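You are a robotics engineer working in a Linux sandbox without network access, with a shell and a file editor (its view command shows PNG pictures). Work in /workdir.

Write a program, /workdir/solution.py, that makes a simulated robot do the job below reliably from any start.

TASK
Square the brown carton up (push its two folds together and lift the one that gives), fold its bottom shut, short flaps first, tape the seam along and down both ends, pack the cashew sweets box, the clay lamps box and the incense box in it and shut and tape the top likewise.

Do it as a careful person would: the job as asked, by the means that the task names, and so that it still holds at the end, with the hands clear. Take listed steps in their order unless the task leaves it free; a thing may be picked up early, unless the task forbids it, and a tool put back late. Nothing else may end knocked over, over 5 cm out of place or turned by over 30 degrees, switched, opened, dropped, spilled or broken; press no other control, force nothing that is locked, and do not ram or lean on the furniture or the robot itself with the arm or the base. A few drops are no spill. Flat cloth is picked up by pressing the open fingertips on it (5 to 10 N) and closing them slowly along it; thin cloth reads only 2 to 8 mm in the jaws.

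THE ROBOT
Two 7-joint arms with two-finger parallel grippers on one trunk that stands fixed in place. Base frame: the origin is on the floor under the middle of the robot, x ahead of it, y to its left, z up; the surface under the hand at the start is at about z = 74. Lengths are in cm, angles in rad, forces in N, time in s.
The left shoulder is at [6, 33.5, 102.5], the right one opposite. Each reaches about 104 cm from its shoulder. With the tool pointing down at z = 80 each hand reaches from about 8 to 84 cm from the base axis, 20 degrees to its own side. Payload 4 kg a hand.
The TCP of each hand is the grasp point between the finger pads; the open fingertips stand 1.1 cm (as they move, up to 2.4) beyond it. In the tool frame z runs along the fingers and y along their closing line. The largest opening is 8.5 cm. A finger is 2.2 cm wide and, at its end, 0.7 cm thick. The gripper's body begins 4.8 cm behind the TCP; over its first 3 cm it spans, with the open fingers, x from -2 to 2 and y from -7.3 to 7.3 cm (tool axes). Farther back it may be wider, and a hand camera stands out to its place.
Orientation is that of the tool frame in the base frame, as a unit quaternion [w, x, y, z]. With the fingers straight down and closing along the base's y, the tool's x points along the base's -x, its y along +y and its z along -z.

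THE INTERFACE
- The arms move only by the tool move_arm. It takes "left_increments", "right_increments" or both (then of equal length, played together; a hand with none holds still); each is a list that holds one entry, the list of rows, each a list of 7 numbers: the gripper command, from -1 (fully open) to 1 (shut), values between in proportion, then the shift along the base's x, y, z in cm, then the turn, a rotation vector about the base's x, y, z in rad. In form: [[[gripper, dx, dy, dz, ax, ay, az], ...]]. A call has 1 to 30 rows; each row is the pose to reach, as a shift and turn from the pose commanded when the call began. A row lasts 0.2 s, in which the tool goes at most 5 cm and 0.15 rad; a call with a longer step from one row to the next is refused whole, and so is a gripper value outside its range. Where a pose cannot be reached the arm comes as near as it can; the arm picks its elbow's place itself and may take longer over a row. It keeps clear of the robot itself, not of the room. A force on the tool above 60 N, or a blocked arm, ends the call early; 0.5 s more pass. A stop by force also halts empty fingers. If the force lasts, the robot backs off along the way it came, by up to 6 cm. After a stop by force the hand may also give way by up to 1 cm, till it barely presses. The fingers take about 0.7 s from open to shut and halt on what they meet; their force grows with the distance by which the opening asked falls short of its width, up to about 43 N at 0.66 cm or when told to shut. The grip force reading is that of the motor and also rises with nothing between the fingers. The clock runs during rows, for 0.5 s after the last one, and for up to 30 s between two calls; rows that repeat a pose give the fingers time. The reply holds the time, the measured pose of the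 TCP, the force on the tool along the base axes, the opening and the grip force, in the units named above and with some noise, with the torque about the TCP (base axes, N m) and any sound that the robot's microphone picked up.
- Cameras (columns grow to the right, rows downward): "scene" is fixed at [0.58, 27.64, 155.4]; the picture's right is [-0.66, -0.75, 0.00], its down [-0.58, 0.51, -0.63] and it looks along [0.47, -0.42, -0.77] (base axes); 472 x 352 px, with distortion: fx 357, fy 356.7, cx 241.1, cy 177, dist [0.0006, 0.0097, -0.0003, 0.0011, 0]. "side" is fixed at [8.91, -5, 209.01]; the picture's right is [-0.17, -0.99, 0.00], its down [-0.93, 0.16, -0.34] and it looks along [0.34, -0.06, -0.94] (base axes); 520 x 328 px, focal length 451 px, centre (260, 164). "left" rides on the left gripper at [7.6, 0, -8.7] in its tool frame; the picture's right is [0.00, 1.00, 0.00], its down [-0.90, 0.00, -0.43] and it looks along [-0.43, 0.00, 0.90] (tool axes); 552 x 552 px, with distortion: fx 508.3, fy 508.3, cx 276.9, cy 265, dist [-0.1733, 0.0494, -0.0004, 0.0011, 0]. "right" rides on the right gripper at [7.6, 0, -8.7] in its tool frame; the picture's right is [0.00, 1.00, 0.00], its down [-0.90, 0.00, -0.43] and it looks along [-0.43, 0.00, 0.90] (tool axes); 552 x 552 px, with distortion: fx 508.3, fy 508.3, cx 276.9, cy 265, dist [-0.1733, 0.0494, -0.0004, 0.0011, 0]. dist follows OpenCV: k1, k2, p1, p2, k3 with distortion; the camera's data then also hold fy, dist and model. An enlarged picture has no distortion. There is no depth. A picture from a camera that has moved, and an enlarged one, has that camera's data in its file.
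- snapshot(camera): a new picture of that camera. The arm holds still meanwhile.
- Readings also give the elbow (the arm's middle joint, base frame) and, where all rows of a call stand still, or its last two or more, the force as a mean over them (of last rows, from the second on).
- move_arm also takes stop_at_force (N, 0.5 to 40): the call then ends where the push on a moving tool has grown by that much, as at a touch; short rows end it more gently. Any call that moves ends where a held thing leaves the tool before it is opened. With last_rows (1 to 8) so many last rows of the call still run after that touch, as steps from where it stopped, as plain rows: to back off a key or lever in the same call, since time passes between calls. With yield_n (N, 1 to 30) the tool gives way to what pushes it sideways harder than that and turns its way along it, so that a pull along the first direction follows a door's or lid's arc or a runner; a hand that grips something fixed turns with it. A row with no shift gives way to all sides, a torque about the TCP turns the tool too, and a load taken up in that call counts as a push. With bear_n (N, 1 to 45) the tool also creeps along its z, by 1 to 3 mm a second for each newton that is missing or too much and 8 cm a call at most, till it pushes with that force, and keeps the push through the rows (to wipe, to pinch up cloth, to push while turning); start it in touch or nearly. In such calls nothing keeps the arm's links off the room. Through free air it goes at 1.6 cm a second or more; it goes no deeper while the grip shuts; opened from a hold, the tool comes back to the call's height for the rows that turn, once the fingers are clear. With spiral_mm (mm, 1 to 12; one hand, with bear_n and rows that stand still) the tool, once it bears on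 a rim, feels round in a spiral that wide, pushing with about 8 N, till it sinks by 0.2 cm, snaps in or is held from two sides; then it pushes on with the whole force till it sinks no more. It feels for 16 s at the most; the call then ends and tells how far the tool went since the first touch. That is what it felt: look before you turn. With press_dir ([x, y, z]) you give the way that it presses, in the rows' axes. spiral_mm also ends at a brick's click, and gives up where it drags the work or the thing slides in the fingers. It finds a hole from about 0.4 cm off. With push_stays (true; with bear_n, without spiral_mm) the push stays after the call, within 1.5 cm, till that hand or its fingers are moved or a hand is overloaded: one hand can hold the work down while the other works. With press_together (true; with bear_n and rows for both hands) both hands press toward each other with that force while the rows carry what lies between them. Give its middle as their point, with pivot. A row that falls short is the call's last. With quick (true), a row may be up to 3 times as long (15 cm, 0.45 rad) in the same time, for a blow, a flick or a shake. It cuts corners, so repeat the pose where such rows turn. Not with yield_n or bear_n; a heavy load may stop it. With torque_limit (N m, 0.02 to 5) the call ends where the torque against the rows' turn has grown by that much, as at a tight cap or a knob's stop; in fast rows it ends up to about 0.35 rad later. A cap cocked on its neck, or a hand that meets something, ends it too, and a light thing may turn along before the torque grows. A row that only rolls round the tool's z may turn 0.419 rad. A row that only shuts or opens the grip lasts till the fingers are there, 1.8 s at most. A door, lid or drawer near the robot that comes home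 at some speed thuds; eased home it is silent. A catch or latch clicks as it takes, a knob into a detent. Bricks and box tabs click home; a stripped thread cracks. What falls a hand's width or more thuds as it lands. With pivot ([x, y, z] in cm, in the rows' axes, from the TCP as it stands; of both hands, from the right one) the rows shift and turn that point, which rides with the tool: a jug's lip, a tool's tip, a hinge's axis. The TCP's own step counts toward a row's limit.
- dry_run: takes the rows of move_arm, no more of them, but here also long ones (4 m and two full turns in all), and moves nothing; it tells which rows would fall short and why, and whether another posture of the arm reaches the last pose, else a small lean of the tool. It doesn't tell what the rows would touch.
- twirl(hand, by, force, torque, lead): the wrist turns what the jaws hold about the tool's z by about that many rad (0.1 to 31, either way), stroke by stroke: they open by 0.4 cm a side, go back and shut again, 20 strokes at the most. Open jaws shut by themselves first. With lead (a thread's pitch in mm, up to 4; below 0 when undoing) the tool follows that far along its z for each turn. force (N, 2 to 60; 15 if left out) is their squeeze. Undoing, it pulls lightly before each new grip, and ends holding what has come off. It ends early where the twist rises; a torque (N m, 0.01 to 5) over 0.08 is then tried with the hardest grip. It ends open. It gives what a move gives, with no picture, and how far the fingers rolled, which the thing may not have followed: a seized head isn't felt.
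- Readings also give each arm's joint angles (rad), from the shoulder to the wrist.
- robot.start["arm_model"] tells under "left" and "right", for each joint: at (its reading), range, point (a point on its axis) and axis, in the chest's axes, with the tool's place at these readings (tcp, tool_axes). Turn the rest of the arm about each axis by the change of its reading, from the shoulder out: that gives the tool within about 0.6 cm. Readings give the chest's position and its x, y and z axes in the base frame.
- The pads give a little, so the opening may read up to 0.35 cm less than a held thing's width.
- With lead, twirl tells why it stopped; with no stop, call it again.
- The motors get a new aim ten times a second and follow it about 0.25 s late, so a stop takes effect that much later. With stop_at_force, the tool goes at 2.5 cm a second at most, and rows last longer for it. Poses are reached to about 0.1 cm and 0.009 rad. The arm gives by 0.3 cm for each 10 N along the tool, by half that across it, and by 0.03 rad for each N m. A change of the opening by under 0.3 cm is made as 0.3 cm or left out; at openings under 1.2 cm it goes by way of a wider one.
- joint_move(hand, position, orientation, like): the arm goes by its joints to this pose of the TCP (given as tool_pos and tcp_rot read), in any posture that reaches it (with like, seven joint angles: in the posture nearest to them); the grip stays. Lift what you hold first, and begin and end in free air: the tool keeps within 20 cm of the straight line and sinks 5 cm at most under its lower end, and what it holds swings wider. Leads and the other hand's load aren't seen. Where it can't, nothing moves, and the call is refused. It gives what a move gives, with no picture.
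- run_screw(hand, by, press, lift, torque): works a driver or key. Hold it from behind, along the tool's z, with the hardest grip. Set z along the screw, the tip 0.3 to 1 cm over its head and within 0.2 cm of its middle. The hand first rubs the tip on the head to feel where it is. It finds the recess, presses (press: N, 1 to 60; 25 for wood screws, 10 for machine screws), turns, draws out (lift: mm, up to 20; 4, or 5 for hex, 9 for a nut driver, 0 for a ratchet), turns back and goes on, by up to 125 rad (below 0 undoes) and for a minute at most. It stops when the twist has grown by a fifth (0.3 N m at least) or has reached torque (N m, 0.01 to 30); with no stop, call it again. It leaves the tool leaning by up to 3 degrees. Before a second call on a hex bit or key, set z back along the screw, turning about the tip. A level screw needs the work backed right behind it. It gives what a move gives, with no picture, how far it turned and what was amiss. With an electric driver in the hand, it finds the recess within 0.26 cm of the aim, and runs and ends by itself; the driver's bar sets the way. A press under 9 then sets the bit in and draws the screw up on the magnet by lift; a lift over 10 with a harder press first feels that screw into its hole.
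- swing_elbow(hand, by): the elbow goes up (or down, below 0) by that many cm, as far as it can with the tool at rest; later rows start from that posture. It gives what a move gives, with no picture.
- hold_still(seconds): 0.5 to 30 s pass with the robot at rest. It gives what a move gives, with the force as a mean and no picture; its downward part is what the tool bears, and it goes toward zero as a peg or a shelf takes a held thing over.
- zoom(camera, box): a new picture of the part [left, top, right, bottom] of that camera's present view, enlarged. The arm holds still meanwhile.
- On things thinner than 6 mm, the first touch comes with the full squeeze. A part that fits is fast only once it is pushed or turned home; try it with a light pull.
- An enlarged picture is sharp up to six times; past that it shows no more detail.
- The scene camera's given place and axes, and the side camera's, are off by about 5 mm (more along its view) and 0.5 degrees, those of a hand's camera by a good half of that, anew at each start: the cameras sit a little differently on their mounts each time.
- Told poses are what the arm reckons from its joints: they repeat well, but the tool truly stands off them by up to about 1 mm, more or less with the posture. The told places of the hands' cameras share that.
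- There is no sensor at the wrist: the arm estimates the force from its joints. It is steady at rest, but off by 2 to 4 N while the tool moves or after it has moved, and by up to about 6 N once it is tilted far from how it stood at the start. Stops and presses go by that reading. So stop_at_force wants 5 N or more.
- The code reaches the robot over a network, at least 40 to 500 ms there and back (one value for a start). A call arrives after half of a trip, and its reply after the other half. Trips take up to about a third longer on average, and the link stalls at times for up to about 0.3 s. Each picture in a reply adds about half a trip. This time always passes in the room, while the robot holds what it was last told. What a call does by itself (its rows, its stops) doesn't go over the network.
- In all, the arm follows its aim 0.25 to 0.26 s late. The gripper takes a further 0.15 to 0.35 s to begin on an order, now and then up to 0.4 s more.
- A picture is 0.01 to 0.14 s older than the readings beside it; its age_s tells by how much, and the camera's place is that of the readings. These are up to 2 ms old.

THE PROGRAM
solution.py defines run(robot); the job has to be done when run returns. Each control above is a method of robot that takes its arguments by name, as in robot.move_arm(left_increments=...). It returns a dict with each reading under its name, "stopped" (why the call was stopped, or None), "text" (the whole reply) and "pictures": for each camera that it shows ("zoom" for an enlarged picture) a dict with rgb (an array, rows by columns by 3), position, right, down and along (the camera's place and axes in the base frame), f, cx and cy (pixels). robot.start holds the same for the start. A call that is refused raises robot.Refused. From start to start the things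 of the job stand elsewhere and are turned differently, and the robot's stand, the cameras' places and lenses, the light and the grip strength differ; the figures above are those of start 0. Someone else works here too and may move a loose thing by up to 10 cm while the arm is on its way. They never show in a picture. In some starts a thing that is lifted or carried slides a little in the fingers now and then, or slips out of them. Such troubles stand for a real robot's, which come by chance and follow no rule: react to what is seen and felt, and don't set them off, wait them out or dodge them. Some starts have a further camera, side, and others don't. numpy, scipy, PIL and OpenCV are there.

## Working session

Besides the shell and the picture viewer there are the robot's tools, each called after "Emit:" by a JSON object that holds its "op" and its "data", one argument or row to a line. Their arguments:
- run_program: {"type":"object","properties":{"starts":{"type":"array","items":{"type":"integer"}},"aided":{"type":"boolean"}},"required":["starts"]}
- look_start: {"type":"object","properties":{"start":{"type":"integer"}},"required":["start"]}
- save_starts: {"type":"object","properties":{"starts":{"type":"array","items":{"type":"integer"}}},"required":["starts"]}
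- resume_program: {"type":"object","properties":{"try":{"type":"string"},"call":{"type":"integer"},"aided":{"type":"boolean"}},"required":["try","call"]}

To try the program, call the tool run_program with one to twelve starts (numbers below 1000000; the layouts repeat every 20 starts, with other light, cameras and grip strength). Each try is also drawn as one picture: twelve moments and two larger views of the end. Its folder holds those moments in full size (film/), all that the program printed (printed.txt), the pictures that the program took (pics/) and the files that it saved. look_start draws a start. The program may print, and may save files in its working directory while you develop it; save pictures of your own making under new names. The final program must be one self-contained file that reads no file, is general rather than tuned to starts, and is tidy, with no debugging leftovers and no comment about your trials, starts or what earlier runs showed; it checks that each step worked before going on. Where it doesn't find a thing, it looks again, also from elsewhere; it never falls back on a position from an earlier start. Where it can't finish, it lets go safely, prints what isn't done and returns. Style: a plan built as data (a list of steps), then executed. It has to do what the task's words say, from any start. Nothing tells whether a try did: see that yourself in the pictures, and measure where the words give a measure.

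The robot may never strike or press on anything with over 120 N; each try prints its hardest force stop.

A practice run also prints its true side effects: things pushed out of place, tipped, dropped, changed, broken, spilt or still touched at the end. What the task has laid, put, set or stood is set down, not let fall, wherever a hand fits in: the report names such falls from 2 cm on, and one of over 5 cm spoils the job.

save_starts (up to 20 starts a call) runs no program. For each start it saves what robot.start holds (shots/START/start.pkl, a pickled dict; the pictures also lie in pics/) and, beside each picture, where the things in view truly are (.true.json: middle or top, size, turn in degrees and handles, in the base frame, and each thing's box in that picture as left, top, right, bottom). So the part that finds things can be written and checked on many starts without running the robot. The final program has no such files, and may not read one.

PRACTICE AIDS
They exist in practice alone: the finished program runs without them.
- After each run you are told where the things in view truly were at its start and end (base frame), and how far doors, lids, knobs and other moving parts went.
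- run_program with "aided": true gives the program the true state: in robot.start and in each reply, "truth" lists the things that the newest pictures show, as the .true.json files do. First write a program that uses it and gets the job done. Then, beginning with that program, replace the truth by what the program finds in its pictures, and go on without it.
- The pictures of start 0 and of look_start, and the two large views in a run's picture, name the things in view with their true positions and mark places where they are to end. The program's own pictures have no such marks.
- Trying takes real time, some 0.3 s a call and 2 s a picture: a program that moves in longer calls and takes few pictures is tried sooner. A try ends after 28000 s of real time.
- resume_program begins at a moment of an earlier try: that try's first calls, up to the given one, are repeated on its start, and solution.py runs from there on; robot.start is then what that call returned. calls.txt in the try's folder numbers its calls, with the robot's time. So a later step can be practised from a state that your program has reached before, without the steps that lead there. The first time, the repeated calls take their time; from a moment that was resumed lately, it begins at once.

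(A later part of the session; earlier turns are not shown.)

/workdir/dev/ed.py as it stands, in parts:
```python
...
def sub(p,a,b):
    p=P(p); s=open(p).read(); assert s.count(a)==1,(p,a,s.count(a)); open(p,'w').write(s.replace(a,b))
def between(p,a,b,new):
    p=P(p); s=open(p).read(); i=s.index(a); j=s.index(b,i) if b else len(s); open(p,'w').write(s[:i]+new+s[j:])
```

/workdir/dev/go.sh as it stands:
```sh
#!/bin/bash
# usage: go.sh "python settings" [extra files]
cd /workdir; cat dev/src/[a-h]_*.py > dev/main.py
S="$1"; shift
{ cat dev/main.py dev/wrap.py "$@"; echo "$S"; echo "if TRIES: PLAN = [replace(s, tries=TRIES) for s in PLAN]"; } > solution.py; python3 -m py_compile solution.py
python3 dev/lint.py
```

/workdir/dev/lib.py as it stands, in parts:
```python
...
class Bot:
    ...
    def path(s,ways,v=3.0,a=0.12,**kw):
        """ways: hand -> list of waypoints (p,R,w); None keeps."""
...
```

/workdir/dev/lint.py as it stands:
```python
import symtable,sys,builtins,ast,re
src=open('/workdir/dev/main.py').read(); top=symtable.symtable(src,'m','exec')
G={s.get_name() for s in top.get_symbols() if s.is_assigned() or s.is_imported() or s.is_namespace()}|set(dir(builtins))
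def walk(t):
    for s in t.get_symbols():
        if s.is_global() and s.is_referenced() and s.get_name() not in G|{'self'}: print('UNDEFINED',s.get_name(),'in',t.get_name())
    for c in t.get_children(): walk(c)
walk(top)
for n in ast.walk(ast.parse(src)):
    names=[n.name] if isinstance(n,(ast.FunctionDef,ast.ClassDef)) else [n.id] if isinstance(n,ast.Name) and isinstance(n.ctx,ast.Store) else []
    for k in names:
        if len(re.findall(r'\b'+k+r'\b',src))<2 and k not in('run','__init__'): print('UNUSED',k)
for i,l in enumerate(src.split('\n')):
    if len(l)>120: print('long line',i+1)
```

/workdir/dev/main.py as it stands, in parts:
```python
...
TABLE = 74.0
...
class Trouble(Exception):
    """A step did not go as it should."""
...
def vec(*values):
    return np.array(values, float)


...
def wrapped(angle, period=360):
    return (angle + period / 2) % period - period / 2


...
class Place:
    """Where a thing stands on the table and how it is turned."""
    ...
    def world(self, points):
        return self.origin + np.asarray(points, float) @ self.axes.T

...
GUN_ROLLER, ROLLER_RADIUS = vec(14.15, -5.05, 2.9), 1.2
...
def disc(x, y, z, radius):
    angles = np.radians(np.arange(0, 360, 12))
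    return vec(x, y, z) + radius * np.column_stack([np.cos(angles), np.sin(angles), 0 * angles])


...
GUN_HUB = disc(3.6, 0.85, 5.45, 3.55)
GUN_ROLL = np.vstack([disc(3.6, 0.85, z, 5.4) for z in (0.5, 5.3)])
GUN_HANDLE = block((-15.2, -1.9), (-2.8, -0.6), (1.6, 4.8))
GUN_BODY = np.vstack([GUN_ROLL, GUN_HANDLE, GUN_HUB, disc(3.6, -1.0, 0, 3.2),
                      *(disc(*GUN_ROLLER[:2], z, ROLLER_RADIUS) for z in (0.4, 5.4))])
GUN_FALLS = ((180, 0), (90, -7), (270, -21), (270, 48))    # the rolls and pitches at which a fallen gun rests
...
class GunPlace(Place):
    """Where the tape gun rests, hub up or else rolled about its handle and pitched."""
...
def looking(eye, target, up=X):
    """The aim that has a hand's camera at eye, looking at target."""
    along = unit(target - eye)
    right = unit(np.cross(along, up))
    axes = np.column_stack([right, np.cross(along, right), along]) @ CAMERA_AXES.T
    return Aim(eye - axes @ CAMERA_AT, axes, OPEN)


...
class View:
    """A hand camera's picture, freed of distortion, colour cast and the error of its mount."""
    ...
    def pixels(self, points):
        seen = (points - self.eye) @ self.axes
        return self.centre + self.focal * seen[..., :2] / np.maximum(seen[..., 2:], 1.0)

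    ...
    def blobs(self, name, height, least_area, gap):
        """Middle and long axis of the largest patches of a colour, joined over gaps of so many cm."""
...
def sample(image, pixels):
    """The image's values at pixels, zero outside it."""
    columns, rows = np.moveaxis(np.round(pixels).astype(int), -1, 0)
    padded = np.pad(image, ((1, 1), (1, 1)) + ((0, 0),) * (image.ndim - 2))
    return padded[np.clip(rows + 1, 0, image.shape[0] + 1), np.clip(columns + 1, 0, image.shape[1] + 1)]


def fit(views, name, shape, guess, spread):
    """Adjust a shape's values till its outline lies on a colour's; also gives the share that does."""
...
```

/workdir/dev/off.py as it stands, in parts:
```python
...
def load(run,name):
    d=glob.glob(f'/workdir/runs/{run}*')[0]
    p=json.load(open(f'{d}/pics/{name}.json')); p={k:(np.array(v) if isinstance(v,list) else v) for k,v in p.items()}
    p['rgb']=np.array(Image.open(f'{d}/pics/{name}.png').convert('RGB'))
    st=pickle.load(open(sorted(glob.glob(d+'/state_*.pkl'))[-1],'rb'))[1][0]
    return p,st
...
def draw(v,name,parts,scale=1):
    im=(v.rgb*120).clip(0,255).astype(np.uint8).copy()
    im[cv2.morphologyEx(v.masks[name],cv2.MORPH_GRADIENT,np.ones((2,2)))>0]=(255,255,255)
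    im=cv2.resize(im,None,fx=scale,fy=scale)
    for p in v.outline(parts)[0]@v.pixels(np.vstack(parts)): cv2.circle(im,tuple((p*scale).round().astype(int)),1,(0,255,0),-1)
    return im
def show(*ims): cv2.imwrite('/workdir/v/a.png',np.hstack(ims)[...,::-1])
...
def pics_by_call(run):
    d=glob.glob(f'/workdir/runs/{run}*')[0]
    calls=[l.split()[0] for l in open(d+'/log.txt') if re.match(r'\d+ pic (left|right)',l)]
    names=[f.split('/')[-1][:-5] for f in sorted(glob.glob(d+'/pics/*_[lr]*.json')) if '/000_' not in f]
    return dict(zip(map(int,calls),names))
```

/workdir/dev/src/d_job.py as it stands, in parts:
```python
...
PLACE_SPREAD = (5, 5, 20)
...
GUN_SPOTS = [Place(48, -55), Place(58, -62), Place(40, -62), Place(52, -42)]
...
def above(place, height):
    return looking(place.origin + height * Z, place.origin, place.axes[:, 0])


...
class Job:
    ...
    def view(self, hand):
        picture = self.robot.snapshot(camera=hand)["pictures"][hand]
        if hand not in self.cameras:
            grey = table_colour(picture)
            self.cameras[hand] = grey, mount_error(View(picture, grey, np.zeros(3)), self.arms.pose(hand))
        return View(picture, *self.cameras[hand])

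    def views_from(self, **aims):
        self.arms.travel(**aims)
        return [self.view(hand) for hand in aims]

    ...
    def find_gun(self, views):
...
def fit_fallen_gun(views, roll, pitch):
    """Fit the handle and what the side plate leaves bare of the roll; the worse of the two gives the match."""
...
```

View /workdir/v/a.png

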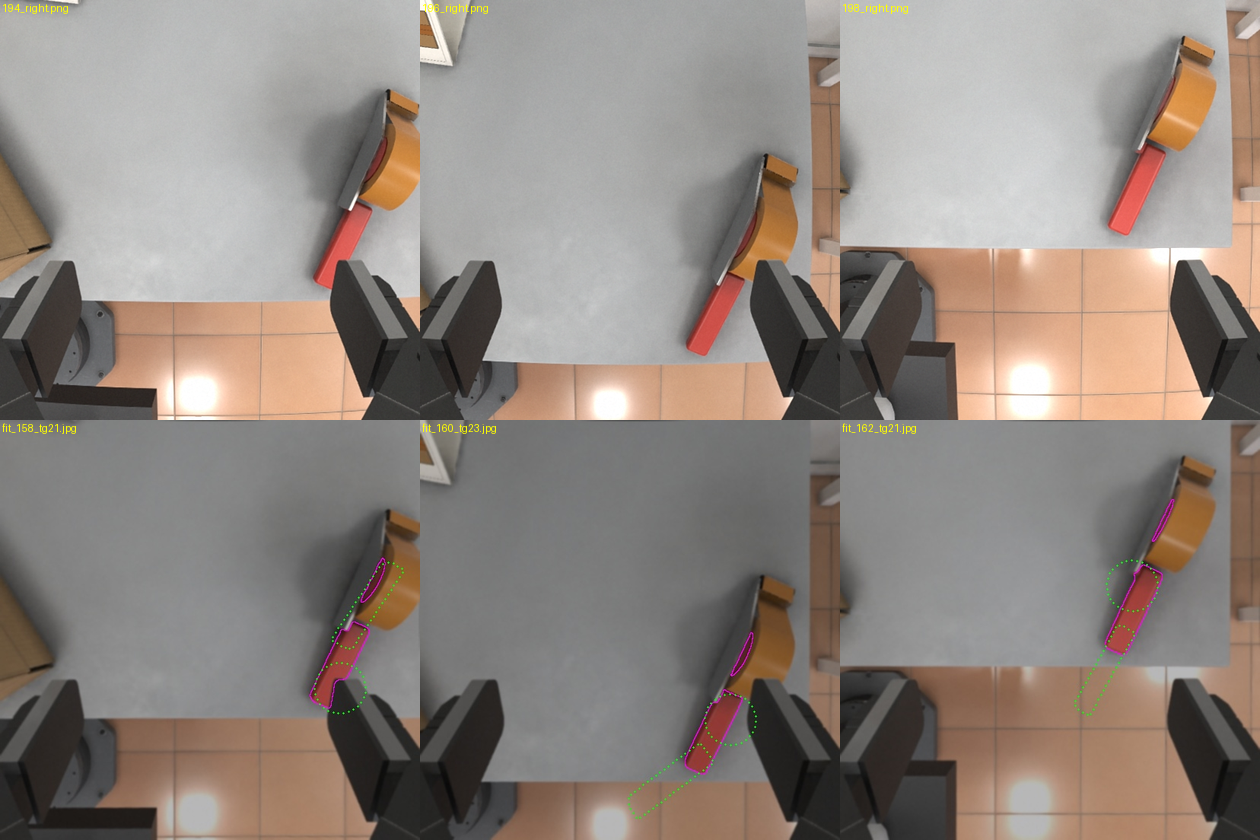

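```bash
cd /workdir/dev; cat src/c_arms.py src/d_job.py
```

```text
# ---------------------------------------------------------------- moving

FAST, STEADY, SLOW, CREEP = 23.0, 11.0, 4.0, 1.6    # cm a second
ROW_TIME, ROW_TURN, MOST_ROWS = 0.2, 0.14, 30
SIDE_STIFFNESS, DOWN_STIFFNESS = 15.0, 22.0         # N for each cm that a hand is held back
EASY_JOINTS = (0.0, 0.5, 0.0, 1.4, 0.0, 1.3, 0.0)
TOUCHED = "as much as was asked"


class Chain:
    """An arm's joints, to foresee where its elbow goes."""

    def __init__(self, model, chest):
        self.zero, self.axes = vec(*model["at"]), np.array(model["axis"])
        self.points = np.array([*model["point"], model["tcp"]]) + chest
        self.tool_axes = np.transpose(model["tool_axes"])

    def posture(self, joints):
        """The places of the joints and the TCP, the joints' axes and the tool's."""
        turn, points, axes = np.eye(3), [self.points[0]], []
        turns = Rotation.from_rotvec((joints - self.zero)[:, None] * self.axes).as_matrix()
        for own, axis, link in zip(turns, self.axes, np.diff(self.points, axis=0)):
            turn = turn @ own
            points.append(points[-1] + turn @ link)
            axes.append(turn @ axis)
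        return np.array(points), np.array(axes), turn @ self.tool_axes

    def reaching(self, joints, aim):
        """The nearest joint angles that put the tool at a nearby aim."""
        for _ in range(2):
            points, axes, tool = self.posture(joints)
            slopes = np.hstack([np.cross(axes, points[7] - points[:7]) / 30, axes])
            error = np.r_[(aim.at - points[7]) / 30, turn_between(tool, aim.axes)]
            joints = joints + slopes @ np.linalg.solve(slopes.T @ slopes + 1e-4 * np.eye(6), error)
        return joints

    def elbow_astray(self, joints):
        """By how many degrees the elbow has swung too far from straight up; on the right it has more room."""
        shoulder, elbow, wrist = self.posture(joints)[0][[1, 3, 5]]
        side = unit(np.cross(Z, wrist - shoulder))
        swing = np.degrees(np.arccos(np.clip(side @ unit(np.cross(elbow - shoulder, wrist - shoulder)), -1, 1)))
        return swing - np.interp(elbow[1], [-50, -35], [65, 26])


def is_wound(joints):
    return joints[5] < 0 or max(abs(joints[[0, 2, 4]])) > 2.0 or abs(joints[6]) > 3.0


class Arms:
    """Both arms, driven by absolute aims, with their elbows kept up and so off the room's walls."""

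    def __init__(self, robot):
        self.robot, self.reading = robot, robot.start
        self.chains = {hand: Chain(robot.start["arm_model"][hand], robot.start["chest position"]) for hand in SIDES}
        self.aims = {hand: self.pose(hand).opened(OPEN) for hand in SIDES}
        self.holding = dict.fromkeys(SIDES)
        self.sounds = []

    def joints(self, hand):
        return vec(*self.reading[hand + "_joint angles"])

    def pose(self, hand):
        axes = Rotation.from_quat(np.roll(self.reading[hand + "_tcp_rot"], -1)).as_matrix()
        return Aim(vec(*self.reading[hand + "_tool_pos"]), axes, self.reading[hand + "_width"])

    def force(self, hand):
        return vec(*self.reading[hand + "_contact_force"])

    def squeeze(self, leftward):
        """How hard the two hands press toward each other."""
        return (self.force("left") - self.force("right")) @ leftward / 2

    def wait(self, seconds):
        self._note(self.robot.hold_still(seconds=seconds))

    def move(self, speed=FAST, **ways):
        """Take the named hands through their lists of aims, together."""
        count = max(map(len, ways.values()))
        stages = [{hand: way[min(k, len(way) - 1)] for hand, way in ways.items()} for k in range(count)]
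        while stages:
            rows = self._rows(stages, speed)
            count = min(self._rows_with_elbow_up(hand, rows[:MOST_ROWS]) for hand in ways)
            stages = rows[self._play(rows[:count]):]

    def travel(self, **aims):
        """Go near these aims through free air; an arm whose wrist would end flipped or wound up goes by its joints."""
        if all(np.linalg.norm(aim.at - self.aims[hand].at) < 2.5 for hand, aim in aims.items()):
            return
        for hand, aim in aims.items():
            *_, joints = self._foreseen(hand, self._rows([{hand: aim}], FAST))
            if is_wound(joints):
                orientation = np.roll(Rotation.from_matrix(aim.axes).as_quat(), 1)
                self._note(self.robot.joint_move(hand=hand, position=aim.at.tolist(),
                                                 orientation=orientation.tolist(), like=list(EASY_JOINTS)))
                self.aims[hand] = self.pose(hand).opened(self.aims[hand].opening)
        self.move(**{hand: [aim] for hand, aim in aims.items()})

    def move_both(self, speed, way):
        """The same, with each hand's aims given as a function of its side."""
        self.move(speed, **{hand: way(side) for hand, side in SIDES.items()})

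    def shift(self, speed, **shifts):
        self.move(speed, **{hand: [self.aims[hand].shifted(by)] for hand, by in shifts.items()})

    def grip(self, hand, opening):
        self._play([{hand: self.aims[hand].opened(opening)}])

    def touch(self, force=7.0, **shifts):
        """Shift the named hands till one of them meets something; tells whether one did."""
        goals = {hand: self.aims[hand].shifted(by) for hand, by in shifts.items()}
        length = max(np.linalg.norm(by) for by in shifts.values())
        self._play(self._rows([goals], max(2.5, length / 5)), stop_at_force=force)
        if TOUCHED not in (self.reading["stopped"] or ""):
            return False
        self.aims.update({hand: self.pose(hand).opened(goal.opening) for hand, goal in goals.items()})
        return True

    def _rows(self, stages, speed):
        rows, last = [], self.aims
        for stage in stages:
            legs = {hand: (aim.at - last[hand].at, turn_between(last[hand].axes, aim.axes))
                    for hand, aim in stage.items()}
            count = max(max(np.linalg.norm(shift) / (speed * ROW_TIME), np.linalg.norm(turn) / ROW_TURN, 1)
                        for shift, turn in legs.values())
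            for part in sweep(0, 1, 1.001 / count):
                rows.append({hand: Aim(last[hand].at + part * shift,
                                       Rotation.from_rotvec(part * turn).as_matrix() @ last[hand].axes,
                                       stage[hand].opening) for hand, (shift, turn) in legs.items()})
            last = stage
        return rows

    def _rows_with_elbow_up(self, hand, rows):
        """Raise an elbow that has swung out; gives how many of the rows it then stays up for."""
        chain = self.chains[hand]
        if chain.elbow_astray(self.joints(hand)) > -8:
            self._note(self.robot.swing_elbow(hand=hand, by=30))
        limit = max(0, chain.elbow_astray(self.joints(hand)) + 8)
        for count, joints in enumerate(self._foreseen(hand, rows)):
            if count > 1 and chain.elbow_astray(joints) > limit:
                return count
        return len(rows)

    def _foreseen(self, hand, rows):
        joints = self.joints(hand)
        for row in rows:
            joints = self.chains[hand].reaching(joints, row[hand])
            yield joints

    def _play(self, rows, **options):
        """Run rows as one call; gives how many of them are done."""
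        for hand in rows[0]:
            start = self.aims[hand]
            options[hand + "_increments"] = [[
                [float(value) for value in (np.clip(1 - 2 * aim.opening / OPEN, -1, 1), *(aim.at - start.at),
                                            *turn_between(start.axes, aim.axes))]
                for aim in (row[hand] for row in rows)]]
        self._note(self.robot.move_arm(**options))
        self.aims.update(rows[-1])
        stop, text = self.reading["stopped"] or "", self.reading["text"]
        for hand, aim in self.aims.items():
            if "now the measured one" in text or f"{hand} hand out of reach" in text:
                self.aims[hand] = self.pose(hand).opened(aim.opening)
        lost = re.search(r"row (\d+) \((\w+) hand\): the held thing left", text)
        if lost and self.holding[lost[2]]:
            thing, self.holding[lost[2]] = self.holding[lost[2]], None
            raise Trouble(f"the {thing} slipped out of the fingers")
        if lost:
            return int(lost[1]) - 1
        if stop and TOUCHED not in stop:
            raise Trouble(stop)
        for hand, aim in rows[-1].items():
            if np.linalg.norm(self.aims[hand].at - aim.at) > 2.0 and not stop:
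                raise Trouble(f"the {hand} hand cannot reach")
        return len(rows)

    def _note(self, reading):
        self.reading = reading
        for line in re.findall(r"heard: (.*)", reading["text"]):
            self.sounds += re.findall(r"\w+", line)


# ---------------------------------------------------------------- what is known of the work

PLACE_SPREAD = (5, 5, 20)
UNFOLDED, TENTED, CLOSED = (0, 0, 0, 0), (88, 88, 50, 50), (90, 90, 90, 90)
FLAP_SPREADS = {UNFOLDED: (15, 3, 3, 3, 3), TENTED: (2, 20, 20, 12, 12), CLOSED: (2, 1, 1, 1, 1)}
BOX_SPOTS = [Place(52, 16), Place(42, 8), Place(60, 6), Place(50, 28), Place(48, -8)]
GUN_SPOTS = [Place(48, -55), Place(58, -62), Place(40, -62), Place(52, -42)]
CARTON_SPOTS = [Place(48, -20), Place(54, -12), Place(42, -12), Place(50, -28)]


def overlook(place, side, apart=20):
    return looking(vec(56, place.y + side * apart, TABLE + 53), place.origin + 14 * Z)


def above(place, height):
    return looking(place.origin + height * Z, place.origin, place.axes[:, 0])


@dataclass(frozen=True)
class Box:
    place: Place
    size: tuple

    def footprint(self, margin=0.0):
        length, width, _ = self.size
        return self.place.world(box_block((length + 2 * margin, width + 2 * margin, 0)))[[0, 2, 6, 4]]

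    def corners(self, margin=0.0):
        return self.footprint(margin)[:, :2]

    def nears(self, other, margin):
        return cv2.intersectConvexConvex(np.float32(self.corners(margin)), np.float32(other.corners()))[0] > 0


class Job:
    """The robot, and what it has seen of the table and the things on it."""

    def __init__(self, robot):
        self.robot, self.arms, self.cameras = robot, Arms(robot), {}
        self.near_edge = self.left_edge = self.site = self.tape_site = None
        self.carton = self.posture = self.flaps = self.skew = self.folds = None
        self.gun = self.gun_home = self.tape_ends = None
        self.boxes, self.holds, self.tape_passes = {}, {}, Counter()

    def view(self, hand):
        picture = self.robot.snapshot(camera=hand)["pictures"][hand]
        if hand not in self.cameras:
            grey = table_colour(picture)
            self.cameras[hand] = grey, mount_error(View(picture, grey, np.zeros(3)), self.arms.pose(hand))
        return View(picture, *self.cameras[hand])

    def views_from(self, **aims):
        self.arms.travel(**aims)
        return [self.view(hand) for hand in aims]

    def carton_views(self):
        """Views of the carton by the free hands: where it was last, then from other spots."""
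        hands = [hand for hand in SIDES if not self.arms.holding[hand]]
        for spot in filter(None, [self.carton] + CARTON_SPOTS):
            yield self.views_from(**{hand: overlook(spot, SIDES[hand]) for hand in hands})

    def see_flat_carton(self):
        for views in self.carton_views():
            guesses = [(x, y, turn + 90) for x, y, turn in views[0].blobs("carton", 1, 300, 1)]
            values, match = best_fit(views, "carton", standing([FLAT_CARTON]), guesses, PLACE_SPREAD)
            if match > 0.7:
                ways_round = [Place(*values[:2], wrapped(values[2] + half)) for half in (0, 180)]
                self.carton = min(ways_round, key=lambda place: slit_brightness(views, place))
                return
        raise Trouble("the flat carton is not to be seen")

    def find_carton(self, views, states):
        """Look for the squared carton in these views, in one of these states of its posture and flaps."""
        fits = {}
        for posture, flaps in states:
            spots = [(self.carton.x, self.carton.y)]
            spots += [blob[:2] for blob in views[0].blobs("carton", 1.3 * posture.waist, 200, 1)]
            guesses = [(*spot, self.carton.turn, 0, *flaps) for spot in spots]
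            fits[posture, flaps] = best_fit(views, "carton", posture.shape, guesses, PLACE_SPREAD + FLAP_SPREADS[flaps])
        state = max(fits, key=lambda state: fits[state][1])
        values, match = fits[state]
        if match > 0.6:
            self.carton, self.skew, self.folds = Place(*values[:3]), values[3], values[4:]
            self.posture, self.flaps = state
        return match > 0.6

    def see_carton(self, *states):
        """Find the squared carton in its last state or one of these; gives the views that show it."""
        for views in self.carton_views():
            if self.find_carton(views, {*states, (self.posture, self.flaps)} - {(None, None)}):
                return views
        raise Trouble("the carton does not rest as it should")

    def see_hold(self, hand, name, parts, hold):
        """Measure how a thing sits in the fingers, starting from how it should; tells whether it is there."""
        pose = self.arms.pose(hand)

        def slid(values):
            return Aim(hold.at + values[:3], rot(Y, values[3]) @ hold.axes, hold.opening)

        def shape(values):
            return [pose.at + (part - slid(values).at) @ slid(values).axes @ pose.axes.T for part in parts]

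        views = [self.view(hand)]
        for spread in ((0.2, 0.3, 0.2, 6), (1.5, 0.3, 1.0, 12)):
            values, match = best_fit(views, name, shape, [(0, 0, 0, pitch) for pitch in (0, -12, 12)], spread)
            if match > 0.7:
                self.holds[hand] = slid(values * (1, 0, 1, 1))
                return True
        return False

    def find_box(self, name, views, floor=0.0):
        """Look for a box in these views, lying flat or on its long side; in the carton only its top is lit."""
        length, width, height = BOXES[name]
        guesses = list(views[0].blobs(name, floor + height / 2, 12, 1.5))
        guesses += [astuple(self.boxes[name].place)] if name in self.boxes else []
        shapes = [(size, box_block(size)) for size in ((length, width, height), (length, height, width))]
        shapes += [(size, corners[1::2]) for size, corners in shapes if floor]
        fits = [(size, *best_fit(views, name, standing([corners + floor * Z]), guesses, PLACE_SPREAD))
                for size, corners in shapes]
        size, values, match = max(fits, key=lambda found: found[2] + 0.15 * (found[0][1] == width))
        if match > 0.55:
            self.boxes[name] = Box(Place(*values[:2], wrapped(values[2] + 20, 180) - 20), size)
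        return match > 0.55

    def see_boxes(self, names):
        missing = set(names)
        for spot in BOX_SPOTS:
            views = self.views_from(left=above(spot, 62))
            missing = {name for name in missing if not self.find_box(name, views)}
            if not missing:
                return views[0]
        raise Trouble(f"not to be seen: {', '.join(sorted(missing))}")

    def find_gun(self, views):
        guesses = [(x, y, turn + half) for x, y, turn in views[0].blobs("tape gun", 5, 25, 4) for half in (0, 180)]
        fits = {(0, 0): best_fit(views, "tape gun", standing([GUN_HUB, GUN_HANDLE]), guesses, PLACE_SPREAD)}
        if fits[0, 0][1] < 0.8:
            fits.update({fall: fit_fallen_gun(views, *fall) for fall in GUN_FALLS})
        rest = max(fits, key=lambda rest: fits[rest][1])
        values, match = fits[rest]
        if match > 0.65:
            self.gun = GunPlace(*values[:2], wrapped(values[2]), *rest)
        return match > 0.65

    def see_gun(self):
        for spot in GUN_SPOTS:
            views = self.views_from(right=above(spot, 56))
            if self.find_gun(views):
                return views[0]
        raise Trouble("the tape gun is not to be seen")


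def fit_fallen_gun(views, roll, pitch):
    """Fit the handle and what the side plate leaves bare of the roll; the worse of the two gives the match."""
    def shape(parts):
        return lambda values: [GunPlace(*values, roll, pitch).world(part) for part in parts]

    parts = [GUN_HANDLE, GUN_ROLL[GUN_ROLL[:, 1] > 2.3] if roll == 180 else GUN_ROLL]
    handle = GunPlace(0, 0, 0, roll, pitch).world(GUN_HANDLE.mean(0))
    fits = [(None, 0.0)]
    for (x, y, turn), half in product(views[0].blobs("tape gun", handle[2] - TABLE, 15, 0), (0, 180)):
        guess = (*Place(x, y, turn + half).world(-handle)[:2], turn + half)
        values, _ = fit(views, "tape gun and roll", shape(parts), guess, PLACE_SPREAD)
        fits.append((values, min(fit(views, "tape gun and roll", shape([part]), values, (0.1, 0.1, 0.5))[1]
                                 for part in parts)))
    return max(fits, key=lambda result: result[1])


def slit_brightness(views, place):
    """How bright the flat carton is where the slits between its upper flaps should be."""
    grid = block(np.r_[-12:-6:0.5, 6:12:0.5], FOLD - END_WALL + np.arange(-1, 1.1, 0.1), [1.0]).reshape(24, -1, 3)
    return sum(sample(view.rgb[..., 0], view.pixels(place.world(grid))).min(1).mean() for view in views)


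def survey(job):
    """Find the things and the table's edges, and choose where to work."""
    arms, ways = job.arms, {}
    for (hand, side), first in zip(SIDES.items(), (above(BOX_SPOTS[0], 62), above(GUN_SPOTS[0], 56))):
        chain = arms.chains[hand]
        unwound = chain.posture(chain.zero * (1, 1, 1, 1, 1, 1, 0.5))[2]
        ways[hand] = [Aim(vec(45, side * 30, TABLE + 40), unwound, OPEN), first]
    arms.move(**ways)
    view = job.see_boxes(BOXES)
    leftmost = max(box.corners()[:, 1].max() for box in job.boxes.values())
    job.left_edge = leftmost + first_edge(view, vec(view.eye[0] + 8, leftmost, TABLE), Y, 30)
    view = job.see_gun()
    job.near_edge = job.gun.x - first_edge(view, vec(job.gun.x, view.eye[1], TABLE), -X, 40)
    job.see_flat_carton()
    job.site = Place(np.clip(45, job.near_edge + 13, job.near_edge + 20), max(-10, job.gun.y + 43))
    job.tape_site = Place(np.clip(47, job.near_edge + 11, job.near_edge + 25), max(-18, job.gun.y + 28), -55)
```

```bash
cd /workdir/dev; cat src/e_boxes.py src/h_plan.py
```

```text
# ---------------------------------------------------------------- the boxes

LEFT_SHOULDER, HAND_LENGTH, EASY_REACH = vec(6, 33.5, 102.5), 31.0, (33.5, 66.0)
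GRIP_BEHIND = 2.1     # a box is held so far behind its middle that hand and camera fit between the flaps
LEANS = (0, 15, -15, 30, -30, 45)
CARRY_HEIGHT = 4.6
FLOOR = 2 * CARD


def strain(aim):
    """By how much the left wrist is too near its shoulder or too far from it; below zero when it is neither."""
    distance = np.linalg.norm(aim.at - HAND_LENGTH * aim.axes[:, 2] - LEFT_SHOULDER)
    return max(EASY_REACH[0] - distance, distance - EASY_REACH[1])


def box_hold(size, lean=0.0):
    """The left hand in a box's frame, with its fingers open round it."""
    _, width, height = size
    axes, tip = rot(Y, -lean) @ DOWN, vec(-GRIP_BEHIND, 0, max(1.0, height - 2.3))
    return Aim(tip - finger_length(width + 1.8) * axes[:, 2], axes, width + 1.8)


def box_grip(box, lean=0.0):
    return box.place.holding(box_hold(box.size, lean))


def box_look(box, lean):
    """The aim, a little above the grip, from which the left hand's camera sees all of a box."""
    grip = box_grip(box, lean).opened(OPEN)
    return grip.shifted(grip.axes @ vec(6, 0, -14))


def is_handy(job, name, box):
    """Whether a box is clear of the work and of the other boxes, and within easy reach."""
    (near, right), (far, _) = box.corners().min(0), box.corners().max(0)
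    in_the_way = right < job.site.y + 27 and near < job.site.x + 17 and far > job.site.x - 17
    crowded = any(box.nears(other, 3.0) for key, other in job.boxes.items() if key != name)
    return strain(box_grip(box)) < 0 and right > job.site.y + 19 and not in_the_way and not crowded


def free_place(job, name):
    """The nearest place where a box would be handy, with room to spare."""
    box = job.boxes[name]
    roomy = (box.size[0] + 2.5, box.size[1] + 2.5, box.size[2])
    places = [Place(*values) for values in product(np.arange(job.near_edge, 70, 1.5),
                                                   np.arange(job.site.y + 20, job.left_edge, 1.5), (0, -90))]
    for place in sorted(places, key=box.place.distance):
        corners = Box(place, roomy).corners()
        on_table = corners[:, 0].min() > job.near_edge and corners[:, 1].max() < job.left_edge - 1
        if on_table and strain(box_grip(Box(place, roomy))) < -2 and is_handy(job, name, Box(place, roomy)):
            return place
    return None


def easiest_lean(aim_for, box):
    return min(LEANS, key=lambda lean: max(2, strain(aim_for(box, lean))))


def look_closely(job, name):
    """Bring the left hand above a box and see just where it lies."""
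    arms = job.arms
    for _ in range(4):
        box = job.boxes[name]
        aim = box_look(box, easiest_lean(box_look, box))
        arms.move(left=[aim.shifted(np.clip(arms.aims["left"].at[2] - aim.at[2], 0, 12) * Z), aim])
        if not job.find_box(name, [job.view("left")]):
            job.see_boxes([name])
        elif job.boxes[name].place.distance(box.place) < 2 and abs(job.boxes[name].place.turn - box.place.turn) < 20:
            return job.boxes[name]
    raise Trouble(f"the {name} is not where it was seen")


def see_held_box(job, name, hold):
    return job.see_hold("left", name, [box_block(job.boxes[name].size)], hold)


def take_box(job, name):
    arms = job.arms
    box = look_closely(job, name)
    lean = easiest_lean(box_grip, box)
    grip, hold = box_grip(box, lean), box_hold(box.size, lean).opened(box.size[1] - 0.5)
    arms.move(left=[grip.shifted(6 * Z), grip.shifted(3.5 * Z)])
    if arms.touch(left=-3.5 * Z) and arms.aims["left"].at[2] > grip.at[2] + 0.8:
        raise Trouble(f"the fingers met something above the {name}")
    if not see_held_box(job, name, hold) or np.linalg.norm(job.holds["left"].at - hold.at) > 1.0:
        raise Trouble(f"the {name} is not between the fingers")
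    arms.grip("left", hold.opening)
    if arms.pose("left").opening < hold.opening + 0.08:
        arms.grip("left", grip.opening)
        raise Trouble(f"the fingers missed the {name}")
    arms.holding["left"], job.holds["left"] = name, hold


def set_down(job, hand, drop, opening):
    """Lower what a hand holds till it stands, and let go of it."""
    arms = job.arms
    arms.touch(6.0, **{hand: -drop * Z})
    arms.holding[hand] = None
    arms.grip(hand, opening)


def put_box(job, place):
    """Carry the held box level to a place on the table and leave it there."""
    arms, name = job.arms, job.arms.holding["left"]
    here, there = arms.aims["left"], place.holding(job.holds["left"])
    level = max(here.at[2], there.at[2] + CARRY_HEIGHT)
    arms.move(STEADY, left=[aim.shifted((level - aim.at[2]) * Z) for aim in (here, there)] + [there.shifted(3 * Z)])
    set_down(job, "left", 3.4, there.opening + 2.3)
    job.boxes[name] = replace(job.boxes[name], place=place)
    arms.shift(FAST, left=8 * Z)


def park_right_hand(job):
    job.arms.travel(right=overlook(job.site, -1, 34))


def clear_site(job):
    """Move the boxes that are in the way, or hard to get at, to free places on the left."""
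    park_right_hand(job)
    for _ in BOXES:
        goals = {name: free_place(job, name) for name, box in job.boxes.items() if not is_handy(job, name, box)}
        names = [name for name in goals if goals[name]]
        if names:
            name = max(names, key=lambda name: (finger_room(job, name), job.boxes[name].place.y))
            take_box(job, name)
            put_box(job, goals[name])


def finger_room(job, name):
    """Whether the open fingers fit between a box and its neighbours."""
    box = job.boxes[name]
    fingers = Box(Place(*box.place.world(-GRIP_BEHIND * X)[:2], box.place.turn), (2.2, box.size[1] + 4.4, 0))
    return not any(fingers.nears(other, 0.3) for key, other in job.boxes.items() if key != name)


def site_is_clear(job):
    job.see_boxes(BOXES)
    return all(is_handy(job, name, box) for name, box in job.boxes.items())


def pack(job, name, slot):
    """Set a box down across the carton's floor, so far left of its middle."""
    arms, over = job.arms, UPRIGHT.top + FLAP + 2.5
    park_right_hand(job)
    take_box(job, name)
    if abs(lean_of(job.holds["left"])) > 1:
        put_box(job, free_place(job, name) or job.boxes[name].place)
        take_box(job, name)
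    goal = Place(*job.carton.world(slot * Y)[:2], job.carton.turn)
    hold = job.holds["left"]
    arms.move(STEADY, left=[arms.aims["left"].shifted(over * Z), goal.holding(hold).shifted(over * Z)])
    if not see_held_box(job, name, hold) or abs(lean_of(job.holds["left"])) > 12:
        raise Trouble(f"the {name} has turned in the fingers")
    there = goal.holding(replace(job.holds["left"], axes=hold.axes))
    arms.move(SLOW, left=[there.shifted((over - 1) * Z)])
    arms.touch(6.0, left=(1 - over) * Z)
    if arms.aims["left"].at[2] > there.at[2] + FLOOR + 1.6:
        raise Trouble(f"the {name} does not go down into the carton")
    arms.holding["left"] = None
    arms.grip("left", hold.opening + 1.4)
    arms.shift(STEADY, left=over * Z)
    job.boxes[name] = replace(job.boxes[name], place=goal)


def lean_of(hold):
    return np.degrees(np.arcsin(hold.axes[0, 2]))


def is_packed(job, name):
    views = job.views_from(left=above(job.carton, 50))
    if not job.find_carton(views, [(UPRIGHT, UNFOLDED)]):
        job.see_carton()
    if job.find_box(name, views, FLOOR):
        if (abs(job.carton.local(job.boxes[name].footprint())[:, :2]) < (FLANK + 0.8, END + 0.8)).all():
            return True
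    job.see_boxes([name])
    return False


def inner_face(job, name):
    """How far from the carton's middle a packed box begins."""
    return abs(job.carton.local(job.boxes[name].footprint())[:, 1]).min()


def slide_aside(job, name):
    """Push a packed box to the right end of the carton, where the open hand would not fit."""
    arms = job.arms
    start, end = (job.carton.aim(vec(0, y, FLOOR + 1.4), outward(1, 0), 4.0)
                  for y in (2.2 - inner_face(job, name), job.boxes[name].size[1] + 1.6 - END))
    arms.move(left=[start.shifted(21 * Z)] * 3)
    arms.move(STEADY, left=[start.shifted(4 * Z)])
    if arms.touch(8.0, left=-4 * Z):
        raise Trouble(f"the fingers do not go down beside the {name}")
    arms.move(SLOW, left=[end, end.shifted(job.carton.axes[:, 1])])
    arms.shift(STEADY, left=21 * Z)


def is_aside(job, name):
    return is_packed(job, name) and inner_face(job, name) > 5.0


# ---------------------------------------------------------------- the plan

@dataclass(frozen=True)
class Step:
    name: str
    act: Callable
    worked: Callable
    tries: int = 3
    back: int = 0    # how many steps to go back when the tries are used up


def shutting(end, posture):
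    return [
        Step(f"fold the {end} flaps, short ones first", fold_flaps, flaps_are_folded),
        Step(f"turn the {end} seam to the tape gun", partial(swivel, to_tape=True), is_ready_to_tape),
        Step(f"take the tape gun for the {end}", take_gun, holds_gun),
        Step(f"tape the {end} seam", tape_seam, seam_is_taped, tries=1, back=1),
        Step(f"put the tape gun back after the {end}", return_gun, gun_is_back),
        Step(f"turn the taped {end} straight", partial(swivel, to_tape=False),
             partial(rests, state=(posture, CLOSED))),
        Step(f"check the ends of the {end} tape", see_tape_ends, ends_are_taped, tries=1, back=5),
    ]


def tumbling(name, posture, way):
    return Step(name, partial(tumble, posture=posture, way=way), partial(rests, state=(posture, UNFOLDED)))


def packing(name, slot):
    return Step(f"pack the {name}", partial(pack, name=name, slot=slot), partial(is_packed, name=name), tries=5)


MOST_SETBACKS = 2
PLAN = [
    Step("find the things", survey, lambda job: job.tape_site is not None),
    Step("clear the work site", clear_site, site_is_clear, tries=6),
    Step("lay the flat carton straight", lay_straight, lies_straight, tries=4),
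    Step("square the carton up", square_up, is_square, tries=1, back=1),
    tumbling("stand it bottom up", BOTTOM_UP, 1),
    *shutting("bottom", BOTTOM_UP),
    tumbling("lay it on its side", ON_ITS_SIDE, -1),
    tumbling("stand it upright", UPRIGHT, -1),
    packing("cashew sweets box", -4.2),
    Step("slide it aside", partial(slide_aside, name="cashew sweets box"), partial(is_aside, name="cashew sweets box")),
    packing("clay lamps box", 4.6),
    packing("incense box", -1.8),
    *shutting("top", UPRIGHT),
]


def back_off(job):
    """Draw both hands up, clear of the work, and put a held box back where it lay."""
    arms = job.arms
    arms.move(STEADY, **{hand: [aim.shifted(max(0, TABLE + (44 if arms.holding[hand] == "tape gun" else 30)
                                                - aim.at[2]) * Z)] for hand, aim in arms.aims.items()})
    if arms.holding["left"]:
        put_box(job, job.boxes[arms.holding["left"]].place)


def attempt(job, step, action):
    """Run an action; gives its result and whether it went without trouble."""
    try:
        return action(job), True
    except (Trouble, job.robot.Refused) as trouble:
        print(f"{step.name}: {trouble}")
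        return False, False


def carry_out(job, step):
    for _ in range(step.tries):
        if not attempt(job, step, step.act)[1]:
            attempt(job, step, back_off)
        if attempt(job, step, step.worked)[0]:
            return True
    return False


def give_up(job, steps):
    if job.arms.holding["right"]:
        attempt(job, steps[0], return_gun)
    attempt(job, steps[0], back_off)
    print("Not done: " + "; ".join(step.name for step in steps))


def run(robot):
    job, number, setbacks = Job(robot), 0, Counter()
    while number < len(PLAN):
        step = PLAN[number]
        if carry_out(job, step):
            number += 1
        elif step.back and setbacks[number] < MOST_SETBACKS:
            setbacks[number] += 1
            number -= step.back
        else:
            give_up(job, PLAN[number:])
            return
    print("The carton is packed and taped.")
```

```bash
cd /workdir/dev; cat > /tmp/g2.py <<'E'
exec(open('/workdir/dev/off.py').read())
import shutil
def view2(run,name,ref):
    d=glob.glob(f'/workdir/runs/{run}*')[0]
    p=json.load(open(f'{d}/pics/{name}.json')); p={k:(np.array(v) if isinstance(v,list) else v) for k,v in p.items()}
    p['rgb']=np.array(Image.open(f'{d}/pics/{name}.png').convert('RGB'))
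    st=pickle.load(open(sorted(glob.glob(f'/workdir/runs/{ref}/state_*.pkl'))[-1],'rb'))[1][0]
    return View(p,*st['cameras'][name.split('_')[1]])
vs=[view2('046_start2',n+'_right','043_start2') for n in ('198','196','194')]
for k in (1,2,3):
    print(k,[(f,np.round(r[0],1) if r[1]>.3 else '',round(float(r[1]),2)) for f in GUN_FALLS for r in [fit_fallen_gun(vs[:k],*f)]])
ims=[]
ROLLER=np.vstack([disc(*GUN_ROLLER[:2], z, ROLLER_RADIUS) for z in (0.4, 5.4)])
for f in GUN_FALLS[1:3]:
    val,_=fit_fallen_gun(vs[:2],*f)
    ims.append(draw(vs[0],'tape gun and roll',[GunPlace(*val,*f).world(p) for p in (GUN_HANDLE,GUN_ROLL,ROLLER)],3)[60:1000,1000:1600])
show(*ims)
E
python3 /tmp/g2.py
```

```text
1 [((180, 0), '', 0.22), ((90, -7), array([ 50.7, -75.2, 334.3]), 0.55), ((270, -21), array([ 48.2, -80.7, 335.3]), 0.56), ((270, 48), '', 0.19)]
2 [((180, 0), '', 0.28), ((90, -7), array([ 50.7, -75.2, 334.4]), 0.47), ((270, -21), array([ 48.3, -80.7, 335.3]), 0.45), ((270, 48), '', 0.12)]
3 [((180, 0), '', 0.16), ((90, -7), array([ 50.7, -75.2, 334.4]), 0.45), ((270, -21), array([ 48.2, -80.6, 335.1]), 0.43), ((270, 48), '', 0.14)]
```

View /workdir/v/a.png

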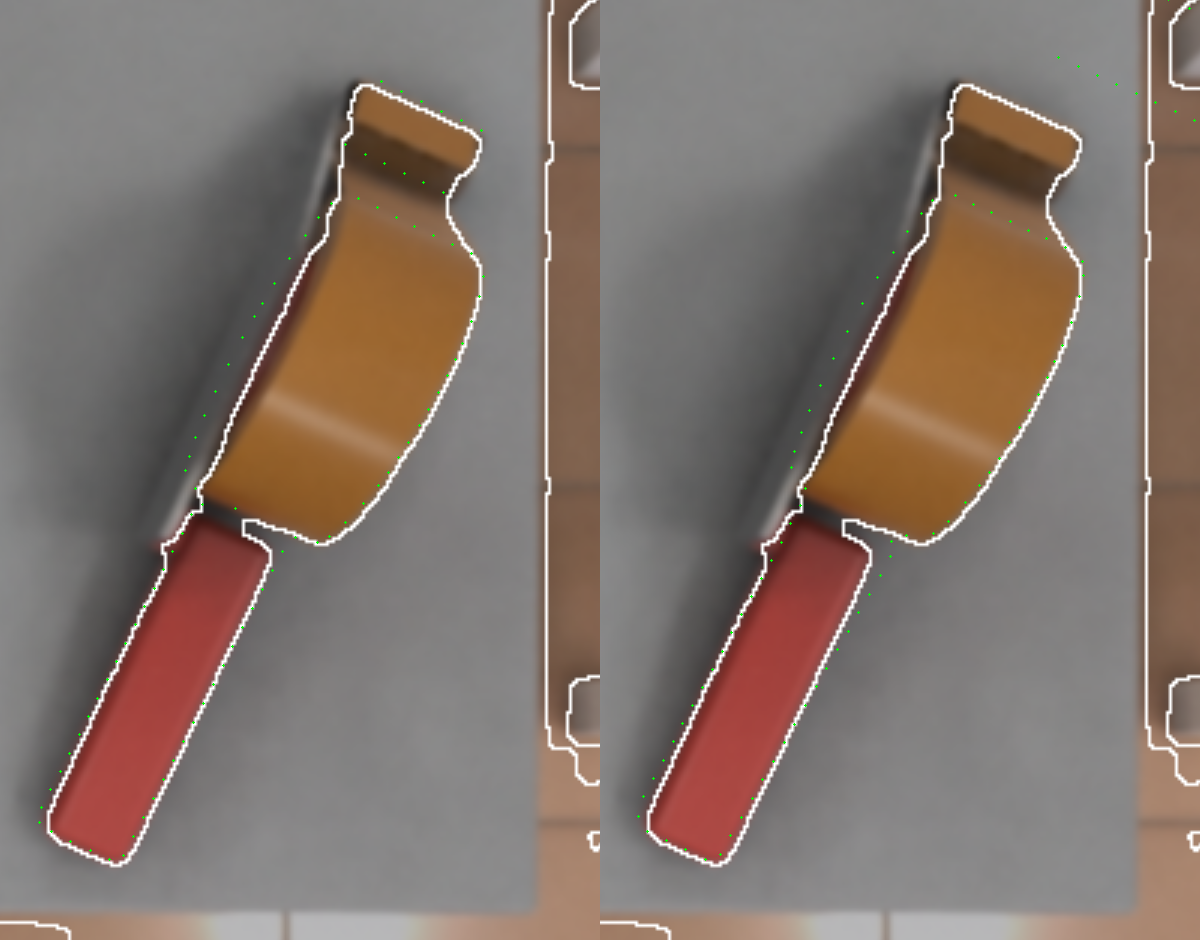

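```bash
cd /workdir/dev; cat >> /tmp/g2.py <<'E'
def ff(views, roll, pitch):
    def shape(parts):
        return lambda values: [GunPlace(*values, roll, pitch).world(part) for part in parts]
    parts = [GUN_HANDLE, GUN_ROLL[GUN_ROLL[:, 1] > 2.3]] if roll == 180 else [GUN_HANDLE,GUN_ROLL,ROLLER]
    handle = GunPlace(0, 0, 0, roll, pitch).world(GUN_HANDLE.mean(0))
    fits = [(0.0,[])]
    for (x, y, turn), half in product(views[0].blobs("tape gun", handle[2] - TABLE, 15, 0), (0, 180)):
        guess = (*Place(x, y, turn + half).world(-handle)[:2], turn + half)
        values, m = fit(views, "tape gun and roll", shape(parts), guess, PLACE_SPREAD)
        fits.append((round(float(m),2),[round(float(fit(views, "tape gun and roll", shape([part]), values, (0.1, 0.1, 0.5))[1]),2) for part in parts]))
    return max(fits)
for v in vs: print([ff([v],*f) for f in GUN_FALLS])
by=pics_by_call('043_start2')
for c in (121,130,132,134,136,138):
    v=view('043_start2',by[c]); print(c,[ff([v],*f) for f in GUN_FALLS])
E
python3 /tmp/g2.py | tail -9
```

```text
[(0.39, [0.54, 0.0]), (0.69, [0.86, 0.57, 0.0]), (0.59, [0.81, 0.56, 0.0]), (0.3, [0.47, 0.19, 0.0])]
[(0.38, [0.5, 0.0]), (0.62, [0.77, 0.36, 0.0]), (0.51, [0.53, 0.0, 0.0]), (0.29, [0.42, 0.0, 0.0])]
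[(0.53, [0.76, 0.0]), (0.45, [0.45, 0.31, 0.0]), (0.56, [0.56, 0.42, 0.0]), (0.25, [0.26, 0.0, 0.0])]
121 [(0.82, [0.97, 0.0]), (0.33, [0.42, 0.0, 0.0]), (0.44, [0.42, 0.0, 0.0]), (0.12, [0.22, 0.0, 0.0])]
130 [(0.52, [0.52, 0.0]), (0.34, [0.34, 0.0, 0.0]), (0.3, [0.32, 0.0, 0.0]), (0.0, [])]
132 [(0.7, [0.76, 0.63]), (0.21, [0.32, 0.0, 0.0]), (0.23, [0.19, 0.38, 0.0]), (0.27, [0.4, 0.0, 0.0])]
134 [(0.82, [0.75, 0.89]), (0.29, [0.36, 0.0, 0.0]), (0.28, [0.36, 0.0, 0.0]), (0.0, [])]
136 [(0.84, [0.8, 0.89]), (0.21, [0.38, 0.0, 0.0]), (0.23, [0.38, 0.0, 0.0]), (0.25, [0.39, 0.0, 0.0])]
138 [(0.73, [0.76, 0.0]), (0.33, [0.44, 0.0, 0.0]), (0.35, [0.42, 0.0, 0.0]), (0.32, [0.36, 0.0, 0.0])]
```

```bash
cd /workdir/dev; cat ed.py; cat > /tmp/e.py <<'E'
import sys; sys.path.insert(0,'/workdir/dev')
from ed import *
sub('a','''GUN_BODY = np.vstack([GUN_ROLL, GUN_HANDLE, GUN_HUB, disc(3.6, -1.0, 0, 3.2),
                      *(disc(*GUN_ROLLER[:2], z, ROLLER_RADIUS) for z in (0.4, 5.4))])''',
'''GUN_NOSE = np.vstack([disc(*GUN_ROLLER[:2], z, ROLLER_RADIUS) for z in (0.4, 5.4)])
GUN_BODY = np.vstack([GUN_ROLL, GUN_HANDLE, GUN_HUB, GUN_NOSE, disc(3.6, -1.0, 0, 3.2)])''')
between('d','        rest = max(fits, key=lambda rest','def slit_brightness','''        last = astuple(self.gun)[3:] if self.gun else None
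        rest = max(fits, key=lambda rest: fits[rest][1] + 0.08 * (rest == last))
        values, match = fits[rest]
        if match > 0.6:
            self.gun = GunPlace(*values[:2], wrapped(values[2]), *rest)
        return match > 0.6

    def gun_views(self):
        """Views of the table's right part, each followed by a closer one of what is red in it."""
        for spot in GUN_SPOTS:
            views = self.views_from(right=above(spot, 56))
            yield views
            for blob in list(views[0].blobs("tape gun", 3, 10, 4))[:1]:
                yield self.views_from(right=looking(Place(*blob).origin + vec(0, 15, 48), Place(*blob).origin))

    def see_gun(self):
        for views in self.gun_views():
            if self.find_gun(views):
                return views[0]
        raise Trouble("the tape gun is not to be seen")


def fit_fallen_gun(views, roll, pitch):
    """Fit those coloured parts of the gun that its side plate leaves bare; each of them has to show."""
    def shape(values):
        return [GunPlace(*values, roll, pitch).world(part) for part in parts]

    view, colour = views[0], "tape gun and roll"
    parts = [GUN_HANDLE, GUN_ROLL[GUN_ROLL[:, 1] > 2.3]] if roll == 180 else [GUN_HANDLE, GUN_ROLL, GUN_NOSE]
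    handle = GunPlace(0, 0, 0, roll, pitch).world(GUN_HANDLE.mean(0))
    fits = [(None, 0.0)]
    for (x, y, turn), half in product(view.blobs("tape gun", handle[2] - TABLE, 15, 0), (0, 180)):
        guess = (*Place(x, y, turn + half).world(-handle)[:2], turn + half)
        values, match = fit(views, colour, shape, guess, PLACE_SPREAD)
        if all(sample(view.masks[colour], view.pixels(part.mean(0))) for part in shape(values)):
            fits.append((values, match))
    return max(fits, key=lambda result: result[1])


''')
E
python3 /tmp/e.py; ./go.sh ""; sed -i '/^ims=\[\]/,$d' /tmp/g2.py; cat >> /tmp/g2.py <<'E'
def al(v): return [(f,np.round(r[0],1) if r[1]>.5 else '',round(float(r[1]),2)) for f in GUN_FALLS for r in [fit_fallen_gun([v],*f)]]
for v in vs: print(al(v))
by=pics_by_call('043_start2')
for c in (121,130,132,134,136,138): print(c,al(view('043_start2',by[c])))
E
python3 /tmp/g2.py | tail -9; grep -n "def slit_brightness" -B6 -A2 src/d_job.py
```

```text
D='/workdir/dev/src/'
import glob
def P(p): return glob.glob(D+p+'_*.py')[0] if len(p)==1 else p
def sub(p,a,b):
    p=P(p); s=open(p).read(); assert s.count(a)==1,(p,a,s.count(a)); open(p,'w').write(s.replace(a,b))
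def between(p,a,b,new):
    p=P(p); s=open(p).read(); i=s.index(a); j=s.index(b,i) if b else len(s); open(p,'w').write(s[:i]+new+s[j:])
[((180, 0), '', 0.39), ((90, -7), array([ 50.6, -75.2, 334.3]), 0.69), ((270, -21), array([ 48.2, -80.7, 335.5]), 0.59), ((270, 48), '', 0.3)]
[((180, 0), '', 0.35), ((90, -7), array([ 50.7, -75.1, 334.5]), 0.62), ((270, -21), '', 0.43), ((270, 48), '', 0.0)]
[((180, 0), '', 0.0), ((90, -7), '', 0.44), ((270, -21), '', 0.0), ((270, 48), '', 0.0)]
121 [((180, 0), '', 0.0), ((90, -7), '', 0.0), ((270, -21), '', 0.0), ((270, 48), '', 0.0)]
130 [((180, 0), '', 0.43), ((90, -7), '', 0.0), ((270, -21), '', 0.0), ((270, 48), '', 0.0)]
132 [((180, 0), array([ 56. , -66.9,  15.5]), 0.7), ((90, -7), '', 0.0), ((270, -21), '', 0.2), ((270, 48), '', 0.0)]
134 [((180, 0), array([ 55.8, -66.7,  16.3]), 0.82), ((90, -7), '', 0.0), ((270, -21), '', 0.0), ((270, 48), '', 0.0)]
136 [((180, 0), array([ 55.9, -66.8,  15.3]), 0.84), ((90, -7), '', 0.0), ((270, -21), '', 0.0), ((270, 48), '', 0.0)]
138 [((180, 0), '', 0.44), ((90, -7), '', 0.0), ((270, -21), '', 0.0), ((270, 48), '', 0.0)]
173-        values, match = fit(views, colour, shape, guess, PLACE_SPREAD)
174-        if all(sample(view.masks[colour], view.pixels(part.mean(0))) for part in shape(values)):
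175-            fits.append((values, match))
176-    return max(fits, key=lambda result: result[1])
177-
178-
179:def slit_brightness(views, place):
180-    """How bright the flat carton is where the slits between its upper flaps should be."""
181-    grid = block(np.r_[-12:-6:0.5, 6:12:0.5], FOLD - END_WALL + np.arange(-1, 1.1, 0.1), [1.0]).reshape(24, -1, 3)
```

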